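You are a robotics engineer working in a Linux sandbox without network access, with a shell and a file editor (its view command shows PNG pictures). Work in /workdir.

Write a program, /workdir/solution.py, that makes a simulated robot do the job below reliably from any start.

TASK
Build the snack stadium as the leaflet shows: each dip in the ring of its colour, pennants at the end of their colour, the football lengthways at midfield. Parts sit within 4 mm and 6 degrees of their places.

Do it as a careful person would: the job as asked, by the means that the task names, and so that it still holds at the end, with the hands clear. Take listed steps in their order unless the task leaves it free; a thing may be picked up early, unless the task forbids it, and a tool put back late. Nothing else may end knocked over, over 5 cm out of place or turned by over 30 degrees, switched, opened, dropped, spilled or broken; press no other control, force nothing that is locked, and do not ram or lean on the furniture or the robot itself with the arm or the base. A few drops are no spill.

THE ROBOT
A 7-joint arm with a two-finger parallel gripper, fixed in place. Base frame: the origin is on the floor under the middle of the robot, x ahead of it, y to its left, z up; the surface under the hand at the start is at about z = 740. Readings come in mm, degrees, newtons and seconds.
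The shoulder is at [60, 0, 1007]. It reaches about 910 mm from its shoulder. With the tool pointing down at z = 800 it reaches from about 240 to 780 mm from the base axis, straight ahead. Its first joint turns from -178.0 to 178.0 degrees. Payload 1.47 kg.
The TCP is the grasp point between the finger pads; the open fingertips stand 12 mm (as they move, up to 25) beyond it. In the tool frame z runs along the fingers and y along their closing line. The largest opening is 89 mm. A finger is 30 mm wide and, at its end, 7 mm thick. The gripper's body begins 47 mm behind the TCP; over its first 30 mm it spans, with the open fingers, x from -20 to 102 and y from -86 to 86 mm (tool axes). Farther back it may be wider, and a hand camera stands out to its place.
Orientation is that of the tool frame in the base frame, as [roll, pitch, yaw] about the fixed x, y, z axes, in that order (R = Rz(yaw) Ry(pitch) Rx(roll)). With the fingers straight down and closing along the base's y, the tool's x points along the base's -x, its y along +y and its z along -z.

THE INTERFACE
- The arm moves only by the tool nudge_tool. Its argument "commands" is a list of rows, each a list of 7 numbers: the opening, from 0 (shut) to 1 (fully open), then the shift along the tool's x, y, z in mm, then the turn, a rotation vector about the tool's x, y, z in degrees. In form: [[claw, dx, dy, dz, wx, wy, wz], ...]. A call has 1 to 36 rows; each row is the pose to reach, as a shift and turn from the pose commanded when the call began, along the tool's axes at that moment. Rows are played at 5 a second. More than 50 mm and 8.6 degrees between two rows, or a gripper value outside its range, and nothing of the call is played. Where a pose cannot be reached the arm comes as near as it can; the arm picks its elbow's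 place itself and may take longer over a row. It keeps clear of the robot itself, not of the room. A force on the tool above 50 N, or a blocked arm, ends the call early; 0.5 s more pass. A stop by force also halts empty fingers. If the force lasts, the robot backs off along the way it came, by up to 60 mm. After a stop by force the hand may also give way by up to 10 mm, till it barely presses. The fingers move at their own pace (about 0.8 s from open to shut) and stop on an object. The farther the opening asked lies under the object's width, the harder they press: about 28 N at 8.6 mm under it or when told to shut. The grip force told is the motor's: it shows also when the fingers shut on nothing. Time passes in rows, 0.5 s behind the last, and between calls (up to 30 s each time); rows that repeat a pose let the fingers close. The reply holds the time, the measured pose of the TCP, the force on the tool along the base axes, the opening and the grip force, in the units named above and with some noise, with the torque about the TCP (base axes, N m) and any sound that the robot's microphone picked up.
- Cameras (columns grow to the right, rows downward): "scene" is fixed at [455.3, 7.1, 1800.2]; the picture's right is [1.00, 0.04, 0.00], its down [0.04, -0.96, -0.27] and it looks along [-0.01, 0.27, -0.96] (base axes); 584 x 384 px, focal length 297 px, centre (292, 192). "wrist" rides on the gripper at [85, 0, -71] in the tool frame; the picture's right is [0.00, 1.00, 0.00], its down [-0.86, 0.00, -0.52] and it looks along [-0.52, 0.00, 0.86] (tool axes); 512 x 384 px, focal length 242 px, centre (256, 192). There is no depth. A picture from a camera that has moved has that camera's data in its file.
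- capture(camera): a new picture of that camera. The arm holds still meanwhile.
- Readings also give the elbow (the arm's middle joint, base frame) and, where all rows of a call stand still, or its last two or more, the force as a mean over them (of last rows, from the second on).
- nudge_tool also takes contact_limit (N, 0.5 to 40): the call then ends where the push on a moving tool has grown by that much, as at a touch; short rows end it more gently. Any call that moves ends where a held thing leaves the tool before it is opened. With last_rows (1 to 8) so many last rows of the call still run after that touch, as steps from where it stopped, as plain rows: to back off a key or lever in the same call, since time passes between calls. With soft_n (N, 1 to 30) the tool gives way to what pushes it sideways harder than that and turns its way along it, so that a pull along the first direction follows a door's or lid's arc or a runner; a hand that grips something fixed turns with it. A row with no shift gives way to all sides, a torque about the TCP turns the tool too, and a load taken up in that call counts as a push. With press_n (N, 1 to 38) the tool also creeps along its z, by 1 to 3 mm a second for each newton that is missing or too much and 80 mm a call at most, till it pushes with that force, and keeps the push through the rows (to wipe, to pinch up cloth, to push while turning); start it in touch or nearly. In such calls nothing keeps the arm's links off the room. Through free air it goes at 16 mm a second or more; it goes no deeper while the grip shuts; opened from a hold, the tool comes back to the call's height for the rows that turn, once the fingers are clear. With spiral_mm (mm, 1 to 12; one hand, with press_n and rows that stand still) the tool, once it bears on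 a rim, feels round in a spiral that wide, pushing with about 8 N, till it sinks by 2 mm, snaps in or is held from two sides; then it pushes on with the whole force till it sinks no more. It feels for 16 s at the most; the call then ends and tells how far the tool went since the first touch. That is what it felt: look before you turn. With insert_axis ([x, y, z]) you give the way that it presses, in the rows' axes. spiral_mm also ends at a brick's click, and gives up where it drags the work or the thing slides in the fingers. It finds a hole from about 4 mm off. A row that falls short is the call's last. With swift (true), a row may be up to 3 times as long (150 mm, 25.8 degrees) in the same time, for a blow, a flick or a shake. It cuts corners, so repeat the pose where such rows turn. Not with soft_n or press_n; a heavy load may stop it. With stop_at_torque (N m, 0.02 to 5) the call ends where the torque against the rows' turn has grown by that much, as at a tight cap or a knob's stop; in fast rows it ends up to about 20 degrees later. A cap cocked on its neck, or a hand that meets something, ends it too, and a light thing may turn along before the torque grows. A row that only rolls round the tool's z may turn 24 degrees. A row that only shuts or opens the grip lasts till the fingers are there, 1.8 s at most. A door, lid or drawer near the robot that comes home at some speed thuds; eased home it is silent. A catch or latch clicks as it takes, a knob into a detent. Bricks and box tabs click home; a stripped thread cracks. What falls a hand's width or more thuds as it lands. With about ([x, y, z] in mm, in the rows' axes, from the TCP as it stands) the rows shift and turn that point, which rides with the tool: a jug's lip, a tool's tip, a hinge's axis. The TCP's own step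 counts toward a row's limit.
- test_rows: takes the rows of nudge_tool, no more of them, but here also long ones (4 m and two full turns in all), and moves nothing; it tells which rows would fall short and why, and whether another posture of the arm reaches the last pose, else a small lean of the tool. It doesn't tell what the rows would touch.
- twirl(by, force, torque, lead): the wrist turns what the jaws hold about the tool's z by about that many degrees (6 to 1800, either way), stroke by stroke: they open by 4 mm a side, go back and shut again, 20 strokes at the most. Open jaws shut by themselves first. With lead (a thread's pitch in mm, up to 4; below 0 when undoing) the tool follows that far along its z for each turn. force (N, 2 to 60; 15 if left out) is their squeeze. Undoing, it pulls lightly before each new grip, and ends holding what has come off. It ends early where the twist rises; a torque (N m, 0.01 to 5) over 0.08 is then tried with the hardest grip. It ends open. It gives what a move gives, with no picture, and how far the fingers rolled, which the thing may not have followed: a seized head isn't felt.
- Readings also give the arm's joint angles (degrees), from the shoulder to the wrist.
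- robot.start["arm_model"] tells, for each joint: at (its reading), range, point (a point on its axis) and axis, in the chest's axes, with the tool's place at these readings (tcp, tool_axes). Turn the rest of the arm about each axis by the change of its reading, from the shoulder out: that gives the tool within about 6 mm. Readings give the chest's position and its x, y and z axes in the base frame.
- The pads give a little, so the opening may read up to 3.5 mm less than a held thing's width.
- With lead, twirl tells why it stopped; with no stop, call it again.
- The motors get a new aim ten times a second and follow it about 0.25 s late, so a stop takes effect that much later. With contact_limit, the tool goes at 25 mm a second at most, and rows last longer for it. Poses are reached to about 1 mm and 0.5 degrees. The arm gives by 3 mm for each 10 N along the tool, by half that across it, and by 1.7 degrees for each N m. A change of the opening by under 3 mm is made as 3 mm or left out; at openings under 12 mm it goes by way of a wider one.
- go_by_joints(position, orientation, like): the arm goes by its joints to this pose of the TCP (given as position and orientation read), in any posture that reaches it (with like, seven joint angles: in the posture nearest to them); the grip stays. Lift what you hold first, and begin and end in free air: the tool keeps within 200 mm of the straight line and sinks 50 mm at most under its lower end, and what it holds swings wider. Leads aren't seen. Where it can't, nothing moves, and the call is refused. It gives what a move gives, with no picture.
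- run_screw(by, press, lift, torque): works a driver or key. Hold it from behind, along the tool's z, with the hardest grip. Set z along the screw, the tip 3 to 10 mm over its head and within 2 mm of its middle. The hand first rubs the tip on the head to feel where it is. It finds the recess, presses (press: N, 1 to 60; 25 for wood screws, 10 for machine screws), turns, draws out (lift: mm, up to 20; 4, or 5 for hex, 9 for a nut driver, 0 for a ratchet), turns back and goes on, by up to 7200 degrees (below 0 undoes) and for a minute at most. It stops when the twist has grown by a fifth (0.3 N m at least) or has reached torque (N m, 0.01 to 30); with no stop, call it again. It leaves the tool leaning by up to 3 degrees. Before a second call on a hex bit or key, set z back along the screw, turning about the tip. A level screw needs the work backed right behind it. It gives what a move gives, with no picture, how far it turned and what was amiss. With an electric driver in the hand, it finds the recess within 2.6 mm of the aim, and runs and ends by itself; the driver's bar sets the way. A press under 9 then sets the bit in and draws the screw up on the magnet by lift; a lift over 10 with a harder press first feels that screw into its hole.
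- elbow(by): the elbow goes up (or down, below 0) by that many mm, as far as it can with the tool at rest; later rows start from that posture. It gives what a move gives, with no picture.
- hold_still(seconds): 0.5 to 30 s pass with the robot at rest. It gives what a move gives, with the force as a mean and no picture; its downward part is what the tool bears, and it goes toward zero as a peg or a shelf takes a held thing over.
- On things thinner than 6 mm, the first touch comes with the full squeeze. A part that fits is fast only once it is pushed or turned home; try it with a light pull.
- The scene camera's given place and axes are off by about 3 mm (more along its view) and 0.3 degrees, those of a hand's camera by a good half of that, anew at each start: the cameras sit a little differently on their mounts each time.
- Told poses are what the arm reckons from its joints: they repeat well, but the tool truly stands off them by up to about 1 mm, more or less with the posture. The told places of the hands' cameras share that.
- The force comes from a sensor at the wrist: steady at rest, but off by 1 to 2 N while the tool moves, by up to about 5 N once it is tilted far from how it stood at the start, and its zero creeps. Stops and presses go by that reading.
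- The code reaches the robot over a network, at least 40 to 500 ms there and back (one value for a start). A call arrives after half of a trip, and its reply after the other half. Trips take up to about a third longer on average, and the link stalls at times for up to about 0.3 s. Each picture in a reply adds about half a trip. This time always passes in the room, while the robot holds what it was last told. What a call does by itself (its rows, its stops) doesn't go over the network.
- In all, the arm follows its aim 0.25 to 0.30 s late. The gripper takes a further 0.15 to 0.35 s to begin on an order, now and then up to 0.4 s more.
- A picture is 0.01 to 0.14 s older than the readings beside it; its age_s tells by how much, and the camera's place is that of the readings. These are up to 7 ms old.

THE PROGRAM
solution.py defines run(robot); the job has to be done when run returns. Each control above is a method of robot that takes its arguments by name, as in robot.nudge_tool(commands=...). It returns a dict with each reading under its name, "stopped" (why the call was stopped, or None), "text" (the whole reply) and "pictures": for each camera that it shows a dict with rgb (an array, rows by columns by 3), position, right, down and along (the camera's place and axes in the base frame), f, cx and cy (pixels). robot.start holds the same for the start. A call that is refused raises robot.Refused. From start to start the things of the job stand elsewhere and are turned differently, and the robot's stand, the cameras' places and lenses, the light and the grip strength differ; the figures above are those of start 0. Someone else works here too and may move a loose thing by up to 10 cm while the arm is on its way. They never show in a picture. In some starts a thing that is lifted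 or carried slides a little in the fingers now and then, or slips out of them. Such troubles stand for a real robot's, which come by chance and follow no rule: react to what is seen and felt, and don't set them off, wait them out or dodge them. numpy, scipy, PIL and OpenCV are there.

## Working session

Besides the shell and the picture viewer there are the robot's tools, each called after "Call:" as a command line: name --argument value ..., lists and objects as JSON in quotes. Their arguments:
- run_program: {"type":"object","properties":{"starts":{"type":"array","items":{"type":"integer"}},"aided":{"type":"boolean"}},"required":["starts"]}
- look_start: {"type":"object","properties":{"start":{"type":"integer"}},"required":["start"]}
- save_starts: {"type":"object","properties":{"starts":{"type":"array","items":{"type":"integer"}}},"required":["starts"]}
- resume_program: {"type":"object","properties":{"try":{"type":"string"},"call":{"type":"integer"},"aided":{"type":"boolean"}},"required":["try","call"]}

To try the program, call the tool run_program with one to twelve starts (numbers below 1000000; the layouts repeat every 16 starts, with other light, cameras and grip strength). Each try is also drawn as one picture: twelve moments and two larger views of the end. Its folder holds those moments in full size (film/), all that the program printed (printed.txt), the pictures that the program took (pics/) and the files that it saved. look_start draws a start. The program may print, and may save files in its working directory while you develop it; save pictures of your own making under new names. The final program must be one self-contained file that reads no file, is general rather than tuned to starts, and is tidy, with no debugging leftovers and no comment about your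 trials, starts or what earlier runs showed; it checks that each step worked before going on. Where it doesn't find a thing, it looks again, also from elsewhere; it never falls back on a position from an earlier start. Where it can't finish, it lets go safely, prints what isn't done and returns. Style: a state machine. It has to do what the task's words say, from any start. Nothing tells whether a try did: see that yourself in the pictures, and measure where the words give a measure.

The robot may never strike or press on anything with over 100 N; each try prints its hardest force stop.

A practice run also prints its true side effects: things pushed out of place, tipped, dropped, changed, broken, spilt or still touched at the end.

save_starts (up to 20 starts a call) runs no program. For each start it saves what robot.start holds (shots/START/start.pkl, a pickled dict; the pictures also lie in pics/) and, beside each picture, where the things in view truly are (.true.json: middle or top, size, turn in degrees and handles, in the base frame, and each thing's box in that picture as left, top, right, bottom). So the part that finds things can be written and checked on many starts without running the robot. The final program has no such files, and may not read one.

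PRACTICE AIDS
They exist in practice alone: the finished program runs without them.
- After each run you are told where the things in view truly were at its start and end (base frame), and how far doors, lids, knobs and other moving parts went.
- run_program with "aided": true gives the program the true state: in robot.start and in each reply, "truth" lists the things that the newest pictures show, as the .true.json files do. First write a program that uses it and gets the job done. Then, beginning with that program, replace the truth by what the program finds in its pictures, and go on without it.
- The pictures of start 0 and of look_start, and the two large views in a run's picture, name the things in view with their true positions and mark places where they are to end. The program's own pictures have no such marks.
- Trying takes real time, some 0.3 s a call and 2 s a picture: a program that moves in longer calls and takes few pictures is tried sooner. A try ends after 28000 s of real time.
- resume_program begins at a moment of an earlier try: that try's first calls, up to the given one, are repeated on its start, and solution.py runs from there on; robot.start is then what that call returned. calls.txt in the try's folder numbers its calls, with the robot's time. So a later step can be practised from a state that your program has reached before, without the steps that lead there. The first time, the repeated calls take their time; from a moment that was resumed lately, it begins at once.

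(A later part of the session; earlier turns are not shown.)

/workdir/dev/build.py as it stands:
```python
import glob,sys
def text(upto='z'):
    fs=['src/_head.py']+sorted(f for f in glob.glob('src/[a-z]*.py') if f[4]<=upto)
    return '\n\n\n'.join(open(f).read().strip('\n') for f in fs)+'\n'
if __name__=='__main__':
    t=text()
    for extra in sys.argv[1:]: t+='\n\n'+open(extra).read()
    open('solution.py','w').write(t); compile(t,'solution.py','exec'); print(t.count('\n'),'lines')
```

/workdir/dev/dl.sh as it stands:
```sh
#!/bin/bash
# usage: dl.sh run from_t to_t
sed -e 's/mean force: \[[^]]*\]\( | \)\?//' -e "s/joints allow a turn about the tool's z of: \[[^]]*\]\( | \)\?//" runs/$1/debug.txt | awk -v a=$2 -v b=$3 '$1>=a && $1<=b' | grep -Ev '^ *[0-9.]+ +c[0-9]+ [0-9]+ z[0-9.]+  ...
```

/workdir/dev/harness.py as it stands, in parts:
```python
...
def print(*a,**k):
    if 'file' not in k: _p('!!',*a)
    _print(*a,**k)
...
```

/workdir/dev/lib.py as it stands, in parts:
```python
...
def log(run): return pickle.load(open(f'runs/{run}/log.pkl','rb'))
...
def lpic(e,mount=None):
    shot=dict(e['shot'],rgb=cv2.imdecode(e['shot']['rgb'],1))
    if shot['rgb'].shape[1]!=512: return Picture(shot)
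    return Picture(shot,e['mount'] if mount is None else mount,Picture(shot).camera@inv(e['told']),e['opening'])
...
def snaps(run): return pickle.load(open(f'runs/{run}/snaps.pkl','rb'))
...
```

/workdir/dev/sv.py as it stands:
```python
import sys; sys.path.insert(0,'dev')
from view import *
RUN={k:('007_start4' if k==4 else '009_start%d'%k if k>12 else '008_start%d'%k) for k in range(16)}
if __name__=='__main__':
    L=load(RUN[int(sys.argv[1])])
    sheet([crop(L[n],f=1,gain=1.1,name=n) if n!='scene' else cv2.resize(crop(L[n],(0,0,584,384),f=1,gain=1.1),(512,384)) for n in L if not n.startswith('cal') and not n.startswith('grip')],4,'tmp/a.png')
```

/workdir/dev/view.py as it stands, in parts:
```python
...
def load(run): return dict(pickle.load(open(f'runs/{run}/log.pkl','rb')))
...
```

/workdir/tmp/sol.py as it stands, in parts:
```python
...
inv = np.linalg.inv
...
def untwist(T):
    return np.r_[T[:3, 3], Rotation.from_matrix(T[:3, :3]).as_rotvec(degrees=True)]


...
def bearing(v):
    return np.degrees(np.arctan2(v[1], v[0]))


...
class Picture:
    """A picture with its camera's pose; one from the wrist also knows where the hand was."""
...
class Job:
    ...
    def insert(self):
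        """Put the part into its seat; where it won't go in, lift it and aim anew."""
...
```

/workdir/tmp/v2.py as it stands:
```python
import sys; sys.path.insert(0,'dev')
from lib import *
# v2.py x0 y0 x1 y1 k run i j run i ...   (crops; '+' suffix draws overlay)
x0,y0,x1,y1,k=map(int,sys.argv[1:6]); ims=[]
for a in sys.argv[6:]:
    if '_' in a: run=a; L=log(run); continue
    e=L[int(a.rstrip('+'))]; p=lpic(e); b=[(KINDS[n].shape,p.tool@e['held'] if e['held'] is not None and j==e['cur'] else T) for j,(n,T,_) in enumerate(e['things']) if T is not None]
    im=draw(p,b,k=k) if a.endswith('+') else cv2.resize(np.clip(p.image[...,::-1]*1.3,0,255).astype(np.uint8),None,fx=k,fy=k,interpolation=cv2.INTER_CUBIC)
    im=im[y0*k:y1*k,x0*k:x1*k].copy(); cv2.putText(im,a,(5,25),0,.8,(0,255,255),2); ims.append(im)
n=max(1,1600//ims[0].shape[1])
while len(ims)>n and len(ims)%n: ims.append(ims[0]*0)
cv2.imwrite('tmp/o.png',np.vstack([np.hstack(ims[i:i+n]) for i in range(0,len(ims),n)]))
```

```bash
cd /workdir; bash dev/dl.sh 024_start8 150 215 | head -50; python tmp/v2.py 156 130 356 330 3 024_start8 18+ 19+ 66+ 67+
```

```text
 151.0    c54 8  z836.9 F[0.3, 0.0, -0.3] M[-0.01, 0.03, -0.01] w69.5 g0 
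 151.0 VERIFY call 54
 151.0    pic 21 call 55
 151.0      fit board s0.99 p0.93 n293 [-0.1  -0.15 -0.13 -0.01 -0.03 -0.03]
 151.0      fit yellow dip s0.91 p0.84 n170 [ 0.76  0.29 -0.26  0.   -0.06 -0.1 ]
 151.0    placed yellow dip [ 0.76  0.29 -0.26  0.   -0.06 -0.1 ] OK
 151.0 CHOOSE call 55
 151.0    the red dip at (-62, 74) on the board cost 1.7 grip 0.7 pick 0.0 place 1.0 open 70/70 at [ 0.  0. 39.] pick [ 20. 467. 780.  -5.   0.   0.] place [ 58. 516. 792.   6.  -0.  -0.] cpu 2.7
 151.0 APPROACH call 56
 158.8    pic 22 call 58
 158.8      fit red dip s0.84 p0.80 n187 [ 0.63 -0.68 -0.65 -0.01 -0.06 -0.05]
 164.6    pic 23 call 61
 164.6      fit red dip s0.82 p0.63 n194 [ 0.09 -0.15  0.59 -0.    0.02 -0.63]
 168.4    pic 24 call 64
 168.4      fit red dip s0.84 p0.46 n196 [-0.05  0.34  0.31 -0.01  0.04 -0.07]
 168.4 GRASP call 64
 171.1    c65 4  z779.7 F[0.2, 0.0, 0.0] M[-0.02, 0.02, 0.0] w49.6 g18 
 173.1    c66 5 co5 z809.9 F[0.1, -0.1, -1.1] M[0.01, 0.02, -0.01] w49.6 g19 
 173.1 CARRY call 66
 178.2 ALIGN call 67
 178.2    pic 25 call 68
 178.2      held s0.63 n196 [-1.04  0.03  1.14  0.57  1.73 -0.  ] 
 178.2      fit board s0.92 p0.86 n474 [ 1.24  1.43  0.19  0.01  0.01 -0.12]
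 184.8    pic 26 call 71
 184.8      held s0.62 n196 [-1.1  -0.09  1.19  0.3   1.76 -0.  ] 
 184.8      fit board s0.93 p0.76 n271 [-0.27  0.43  0.28 -0.01 -0.01  0.01]
 184.8 INSERT call 71
 187.1    c72 5 co4 [-0.03 -0.15 -0.08 -0.11 -0.11 -0.07] F[-0.27 -0.36  0.1 ] M[ 0.02  0.01 -0.01] w49.6 g19 stopped in row 5: TOUCH
 188.4    c73 3  [-0.03 -0.15 -0.08 -0.11 -0.11 -0.07] F[-0.   -0.22 -0.2 ] M[ 0.    0.01 -0.  ] w49.6 g18 
 188.4 RELEASE call 73
 190.5    c74 4  z791.6 F[0.4, -0.3, -0.3] M[0.03, 0.05, 0.0] w70.5 g0 
 192.9    c75 8  z837.0 F[0.2, 0.0, -0.2] M[0.0, 0.02, -0.01] w70.5 g0 
 192.9 VERIFY call 75
 192.9    pic 27 call 76
 192.9      fit board s0.96 p0.88 n344 [ 0.05 -0.17 -0.06 -0.01  0.02  0.02]
 192.9      fit red dip s0.91 p0.85 n170 [ 0.46  0.54 -0.32 -0.03 -0.07 -0.14]
 192.9    placed red dip [ 0.46  0.54 -0.32 -0.03 -0.07 -0.14] OK
 192.9 CHOOSE call 76
 192.9    the green dip at (62, 74) on the board cost 1.8 grip 0.7 pick 0.1 place 1.0 open 70/70 at [ 0.  0. 39.] pick [ 10. 344. 779. -13.  -0.   0.] place [ 44. 512. 792.   5.   0.   0.] cpu 1.8
 192.9 APPROACH call 77
 200.3    pic 28 call 79
 200.3      fit green dip s0.85 p0.81 n193 [-0.48  0.35  0.07 -0.   -0.01 -0.26]
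 206.2    pic 29 call 82
 206.2      fit green dip s0.80 p0.71 n196 [ 0.28  0.1   0.17  0.01  0.01 -0.12]
 210.1    pic 30 call 85
 210.1      fit green dip s0.79 p0.46 n198 [-0.06 -0.24  0.39  0.    0.05  0.72]
 210.1 GRASP call 85
 212.5    c86 4  z779.8 F[0.0, -0.4, 0.1] M[-0.01, 0.03, 0.0] w49.6 g18 
 214.5    c87 5 co5 z809.4 F[0.4, -0.1, -1.0] M[0.01, 0.07, -0.01] w49.6 g18 
 214.5 CARRY call 87
```

View /workdir/tmp/o.png

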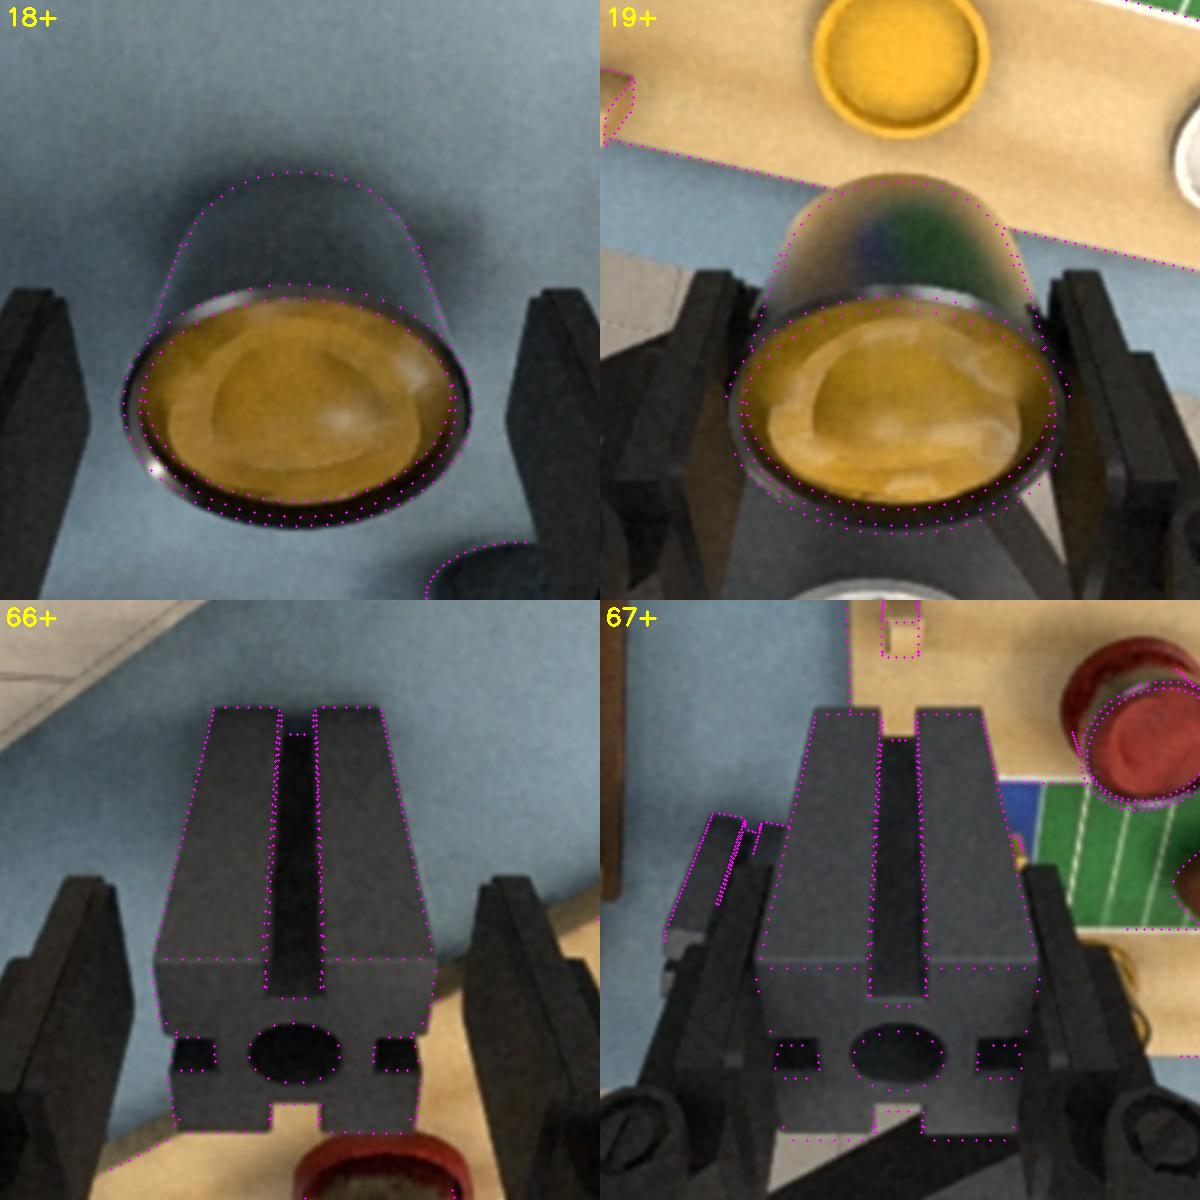

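```bash
cd /workdir; cat > tmp/h2.py <<'E'
import sys; sys.path.insert(0,'dev')
from lib import *
for run in sys.argv[1:]:
    L=log(run); S=snaps(run); print(run,'told',untwist(L[0]['told']),'mount',untwist(L[-1]['mount']))
    for i,e in enumerate(L[:-1]):
        if e['state']=='approach' and L[i+1]['state']=='align' and i<80:
            s=S[e['n']]; assert s['state']=='grasp'; T=s['things'][s['plan'][0]][1]; p=lpic(e)
            A=inv(p.tool)@T@s['plan'][3]['turned']
            print(i,e['things'][e['cur']][0],'held-seen',untwist(L[i+1]['held']@inv(A)),'aim-tool',untwist(inv(p.tool)@s['aim']))
E
python tmp/h2.py 024_start8 024_start11 024_start5; head -c 1500 runs/024_start8/calls.txt; python -c "
import pickle
s=pickle.load(open('shots/8/start.pkl','rb')); print(s['position'],s['orientation'],{k:v for k,v in s['pictures']['wrist'].items() if k!='rgb'})"
```

```text
024_start8 told [ 85.78  -0.35 -71.15 -24.47 -24.25  87.59] mount [ 0.76 -0.56  2.42 -0.07 -0.21  0.02]
18 yellow dip held-seen [-1.68  0.23  0.1   0.26 -0.03  0.9 ] aim-tool [ 1.78 -0.1  -0.08 -0.27  0.09 -0.02]
24 red dip held-seen [-1.6   0.84  0.04 -0.01 -0.08  0.08] aim-tool [ 1.77 -0.41 -0.18 -0.11  0.09 -0.05]
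30 green dip held-seen [-1.55  0.75 -0.07  0.1  -0.03  0.62] aim-tool [ 1.86 -0.93  0.12 -0.13  0.08  0.06]
36 white dip held-seen [-1.45 -0.39  0.16  0.32 -0.07 -0.05] aim-tool [ 1.32  0.13 -0.28 -0.28  0.07 -0.07]
42 goal post held-seen [-1.03 -0.96  0.12  0.26  0.16 -0.12] aim-tool [ 0.99  0.57 -0.13 -0.24 -0.07 -0.01]
48 goal post held-seen [-1.35  0.69 -0.14  0.11  0.03  0.3 ] aim-tool [ 1.42 -0.71  0.09 -0.14  0.02 -0.15]
54 football held-seen [-1.32  0.38 -0.15 -0.06 -0.13  1.09] aim-tool [ 1.09 -0.7  -0.24 -0.04  0.13  0.19]
60 tower held-seen [-1.14 -1.07  0.03  0.08 -0.06  0.41] aim-tool [ 0.68  0.75 -0.1  -0.09  0.05 -0.02]
66 tower held-seen [-1.59  0.4  -0.1   0.18 -0.21  0.08] aim-tool [ 1.4  -0.43  0.04 -0.2   0.16 -0.01]
72 tower held-seen [-1.62 -0.13  0.13  0.58  0.09 -0.18] aim-tool [ 1.87  0.11 -0.34 -0.41 -0.    0.12]
78 tower held-seen [-0.9  -0.92  0.    0.02 -0.1  -0.26] aim-tool [ 1.08  0.59  0.12 -0.05  0.08  0.22]
024_start11 told [ 84.72  -0.6  -71.15 -24.5  -24.51  87.49] mount [-0.79 -0.1   1.55  0.02  0.08  0.02]
23 white dip held-seen [ 0.73  0.94  0.07 -0.03  0.18  0.3 ] aim-tool [-0.94 -0.98 -0.05  0.06 -0.2   0.01]
29 green dip held-seen [ 0.94  1.06  0.48 -0.01  0.19  0.45] aim-tool [-0.83 -1.14 -0.57  0.02 -0.16 -0.06]
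35 red dip held-seen [ 1.26  1.7   0.64 -0.14  0.18  0.17] aim-tool [-1.16 -1.41 -0.46  0.1  -0.18 -0.07]
41 yellow dip held-seen [-0.15  1.02  0.38  0.09  0.29  0.24] aim-tool [ 0.31 -0.98 -0.24  0.   -0.18 -0.16]
47 goal post held-seen [ 1.46  0.62  0.43 -0.07  0.42 -0.01] aim-tool [-1.36 -0.96 -0.14  0.   -0.29  0.02]
53 goal post held-seen [-0.03  1.25  0.21  0.03  0.18 -0.12] aim-tool [ 0.41 -1.14  0.11  0.01 -0.15  0.06]
59 football held-seen [ 1.14  0.72  0.23  0.14  0.19 -0.26] aim-tool [-0.93 -0.66 -0.25 -0.11 -0.18  0.07]
65 tower held-seen [-0.07  1.05  0.1  -0.37  0.18 -0.07] aim-tool [-0.1  -1.15 -0.23  0.26 -0.1   0.08]
71 tower held-seen [-0.46  0.17  0.11 -0.15 -0.02  0.12] aim-tool [ 0.57 -0.37 -0.28  0.15  0.   -0.03]
77 tower held-seen [ 0.11  1.18  0.11 -0.13  0.17 -0.02] aim-tool [-0.28 -1.18  0.2   0.14 -0.16 -0.02]
024_start5 told [ 84.4   -0.25 -70.8  -24.46 -24.3   87.55] mount [-0.85 -0.68 -0.45 -0.   -0.11 -0.06]
23 white dip held-seen [ 0.81 -0.16 -0.27 -0.01  0.09  0.11] aim-tool [-0.78 -0.2   0.24 -0.04 -0.03 -0.07]
29 yellow dip held-seen [ 0.89  0.09 -0.43  0.14 -0.07 -0.33] aim-tool [-0.86  0.08  0.48 -0.15  0.11 -0.02]
35 red dip held-seen [ 0.93  0.1  -0.25  0.41  0.31 -0.24] aim-tool [-1.09  0.06  0.17 -0.3  -0.13 -0.06]
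41 green dip held-seen [ 1.09  0.12 -0.3   0.14 -0.04 -0.05] aim-tool [-1.38  0.25  0.49 -0.15  0.1   0.08]
47 goal post held-seen [ 1.25  0.1  -0.2  -0.11  0.19  0.1 ] aim-tool [-1.23 -0.43  0.45 -0.   -0.11 -0.04]
53 goal post held-seen [ 0.5   1.1  -0.2   0.02  0.1  -0.15] aim-tool [-0.61 -0.82  0.2  -0.06 -0.07  0.05]
59 football held-seen [ 0.97  0.02 -0.15  0.27 -0.1  -0.08] aim-tool [-0.82  0.13  0.08 -0.23  0.05 -0.02]
65 tower held-seen [0.7  0.02 0.13 0.08 0.12 0.11] aim-tool [-0.75 -0.22  0.03 -0.1  -0.06 -0.07]
71 tower held-seen [ 0.89  0.45 -0.05 -0.03  0.04  0.21] aim-tool [-1.14 -0.71  0.21 -0.04 -0.04  0.12]
77 tower held-seen [ 1.02  0.23  0.06  0.4  -0.1   0.05] aim-tool [-0.95 -0.19 -0.09 -0.33  0.07 -0.09]
1 1.5 s nudge_tool
2 7.8 s nudge_tool
3 8.0 s capture
4 11.1 s nudge_tool
5 11.2 s capture
6 14.2 s nudge_tool
7 14.4 s capture
8 17.4 s nudge_tool
9 17.7 s capture
10 20.9 s nudge_tool
11 21.1 s capture
12 24.5 s nudge_tool
13 24.6 s capture
14 28.0 s nudge_tool
15 28.1 s capture
16 31.4 s nudge_tool
17 31.6 s capture
18 35.1 s nudge_tool
19 35.3 s capture
20 38.9 s nudge_tool
21 39.1 s capture
22 42.5 s nudge_tool
23 42.7 s capture
24 56.1 s nudge_tool
25 57.2 s nudge_tool
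26 57.4 s capture
27 62.9 s nudge_tool
28 63.0 s capture
29 68.7 s nudge_tool
30 68.9 s capture
31 74.4 s nudge_tool
32 74.5 s capture
33 81.8 s nudge_tool
34 82.1 s capture
35 112.3 s test_rows
36 117.1 s nudge_tool
37 117.3 s capture
38 121.1 s nudge_tool
39 122.5 s nudge_tool
40 122.7 s capture
41 124.8 s nudge_tool
42 126.3 s nudge_tool
43 126.5 s capture
44 128.9 s nudge_tool
45 130.9 s nudge_tool
46 136.5 s nudge_tool
47 136.7 s capture
48 141.6 s nudge_tool
49 143.1 s nudge_tool
50 143.2 s capture
51 145.2 s nudge_tool
52 146.6 s nudge_tool
53 148.7 s nudge_tool
54 151.0 s nudge_tool
55 151.1 s capture
56 154.2 s test_rows
57 158.8 s nudge_tool
58 159.0 s capture
59 163.1 s nudge_tool
60 164.6 s nudge_tool
61 164.8 s capture
62 166.8 s nudge_tool
63 168.4 s nudge_tool
64 168.6 s capture
65 171.1 s nudge_tool
66 173.1 s nudge_tool
67 178.2 s nudge_tool
68 178.4 s capture
69 183.2 s nudge_tool
70 184.8 s nudge_tool
71 184.9 s capture
72 187.1 s nudge_tool
73 188.4 s nudge_tool
74 190.5 s nudge_tool
7[283.5, 275.6, 1050.7] [-179.8, 0.1, -179.8] {'position': array([ 197.6,  275.2, 1121.7]), 'right': array([-0.004 ,  1.    , -0.0012]), 'down': array([0.8555, 0.0041, 0.5178]), 'along': array([ 0.5178,  0.001 , -0.8555]), 'f': 242.2, 'cx': 256.0, 'cy': 192.0, 'age_s': 0.023}
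```

```bash
cd /workdir; cat > tmp/h3.py <<'E'
import sys; sys.path.insert(0,'dev')
from lib import *
for run in sys.argv[1:]:
    L=log(run); S=snaps(run); B=[]
    for i,e in enumerate(L[:-1]):
        if e['n'] in S and e['state'] in('approach','align','verify'):
            s=S[e['n']]; c=Picture(dict(e['shot'],rgb=np.zeros((4,4,3)))).camera; M=e['told'].copy(); M[:3,3]=(85,0,-71); t=c@inv(M)
            B.append(np.r_[t[:3,3]-s['aim'][:3,3],bearing(t[:3,0]),t[:3,3]])
    B=np.array(B); print(run,'told',untwist(L[0]['told'])[:3]-(85,0,-71),'b mean',B[:,:3].mean(0),'sd',B[:,:3].std(0),'mount',untwist(L[-1]['mount']))
    if run.endswith('8'): print(B[::3].round(1))
E
python tmp/h3.py 024_start8 024_start11 024_start5 024_start6 024_start7 024_start10; python - <<'E'
import pickle,numpy as np
from scipy.spatial.transform import Rotation as R
np.set_printoptions(precision=2,suppress=True)
for k in range(16):
    s=pickle.load(open(f'/workdir/shots/{k}/start.pkl','rb')); w=s['pictures']['wrist']; r=R.from_euler('xyz',s['orientation'],degrees=True).as_matrix()
    print(k,(w['position']-np.array(s['position']))@r-(85,0,-71),'arm_model tcp',np.array(s['arm_model']['tcp'])@np.array(s['chest axes'])+s['chest position']-s['position'],(np.c_[w['right'],w['down'],w['along']].T@r).round(4).ravel()[[0,2,3,5,6,7]])
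E
```

```text
024_start8 told [ 0.78 -0.35 -0.15] b mean [-0.8  -0.23  0.  ] sd [0.23 0.26 0.29] mount [ 0.76 -0.56  2.42 -0.07 -0.21  0.02]
[[ -1.    0.    0.1  12.9 542.4  73.2 779.9]
 [ -1.   -0.3  -0.   13.8 498.3 159.  779.6]
 [ -1.1  -0.5   0.3  -2.8 396.9  60.5 779.9]
 [ -0.7   0.2  -0.1  26.8 452.6  -2.8 779.5]
 [ -0.9  -0.3   0.   95.5 564.6 242.6 812.4]
 [ -0.6  -0.4   0.1   7.8 652.9 319.6 812.3]
 [ -0.4  -0.2  -0.1 -20.2 573.  -19.9 772.5]
 [ -1.1  -0.    0.   97.5  89.1 404.7 813.3]
 [ -0.6  -0.2   0.2  10.5 466.9 485.1 813.6]
 [ -1.1  -0.3  -0.2  38.1 164.4 480.  813.3]
 [ -1.   -0.2   0.3  86.7 357.7 593.1 814. ]
 [ -1.    0.    0.2  37.2 165.1 572.5 801.4]
 [ -0.8  -0.3   0.1  36.9 141.3 604.2 801.3]
 [ -0.8  -0.1  -0.   37.3 119.6 638.  805.9]
 [ -0.5  -0.    0.2  37.1  98.3 671.8 806.1]
 [ -0.7  -0.    0.2 -58.7 625.3 152.9 796.9]
 [ -1.   -0.7   0.4  70.3 660.9 220.4 826. ]
 [ -0.6  -0.5  -0.4 134.2 146.4 357.5 882.4]
 [ -0.8  -0.7  -0.2 139.3 282.  528.5 951.4]
 [ -0.5  -0.3  -0.5 -41.7 372.7 155.  947.1]
 [ -0.7   0.1   0.3 -41.3 517.3 322.4 948. ]
 [ -0.8  -0.2   0.6 138.8 298.  516.6 916.6]
 [ -0.4  -0.2  -0.  -41.2 370.  160.7 916.7]]
024_start11 told [-0.28 -0.6  -0.15] b mean [ 0.63 -0.64 -0.18] sd [0.21 0.27 0.24] mount [-0.79 -0.1   1.55  0.02  0.08  0.02]
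024_start5 told [-0.6  -0.25  0.2 ] b mean [ 0.4   0.1  -0.09] sd [0.25 0.25 0.3 ] mount [-0.85 -0.68 -0.45 -0.   -0.11 -0.06]
024_start6 told [ 0.  -0.6 -0.1] b mean [-0.1  -0.65  0.12] sd [0.22 0.27 0.33] mount [ 0.19  0.07  2.83 -0.02  0.12 -0.01]
024_start7 told [ 0.  -0.6  0.4] b mean [-0.18 -0.42  0.02] sd [0.21 0.19 0.25] mount [-0.61  0.96  0.03  0.02 -0.12 -0.03]
024_start10 told [0.4 0.  0. ] b mean [-0.56  0.13 -0.02] sd [0.25 0.23 0.25] mount [-0.15  0.49  0.67 -0.06  0.18  0.05]
0 [-0.3   0.05 -0.1 ] arm_model tcp [ 0.1 -0.1  0.2] [ 0.   -0.   -0.86 -0.52 -0.52  0.  ]
1 [-0.1  0.7  0.2] arm_model tcp [-0.2 -0.2 -0.1] [-0.    0.   -0.86 -0.52 -0.52 -0.  ]
2 [ 0.5 -0.5  0.1] arm_model tcp [ 0.1  0.  -0.1] [-0.    0.   -0.86 -0.52 -0.52 -0.  ]
3 [ 0.42 -0.93  0.05] arm_model tcp [0.  0.  0.1] [ 0.   -0.   -0.86 -0.52 -0.52  0.  ]
4 [ 0.28 -0.7  -0.05] arm_model tcp [-0.02  0.08 -0.1 ] [ 0.    0.   -0.86 -0.52 -0.52 -0.  ]
5 [-0.6  -0.25  0.2 ] arm_model tcp [ 0.  -0.3  0.1] [ 0.   -0.   -0.86 -0.52 -0.52  0.  ]
6 [ 0.  -0.6 -0.1] arm_model tcp [ 0.1 -0.1  0.1] [-0.    0.   -0.86 -0.52 -0.52 -0.  ]
7 [ 0.  -0.6  0.4] arm_model tcp [ 0.2 -0.2  0. ] [-0.   -0.   -0.86 -0.52 -0.52 -0.  ]
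8 [ 0.78 -0.35 -0.15] arm_model tcp [0.  0.2 0.1] [ 0.   -0.   -0.86 -0.52 -0.52  0.  ]
9 [ 0.9 -0.3  0.2] arm_model tcp [-0.32  0.07 -0.2 ] [ 0.   -0.   -0.86 -0.52 -0.52  0.  ]
10 [0.4 0.  0. ] arm_model tcp [ 0.  -0.2  0.2] [-0.    0.   -0.86 -0.52 -0.52 -0.  ]
11 [-0.28 -0.6  -0.15] arm_model tcp [ 0.1 -0.1  0. ] [ 0.    0.   -0.85 -0.52 -0.52  0.  ]
12 [0.4  0.12 0.  ] arm_model tcp [0.1 0.3 0.2] [ 0.    0.   -0.86 -0.52 -0.52 -0.  ]
13 [ 0.5  -0.25  0.2 ] arm_model tcp [ 0.1 -0.1 -0.2] [-0.    0.   -0.86 -0.52 -0.52 -0.  ]
14 [ 0.68 -0.28  0.05] arm_model tcp [ 0.1 -0.1 -0.2] [-0.    0.   -0.86 -0.52 -0.52 -0.  ]
15 [-0.7 -0.3 -0.1] arm_model tcp [ 0.38 -0.04 -0.1 ] [-0.    0.   -0.86 -0.52 -0.52 -0.  ]
```

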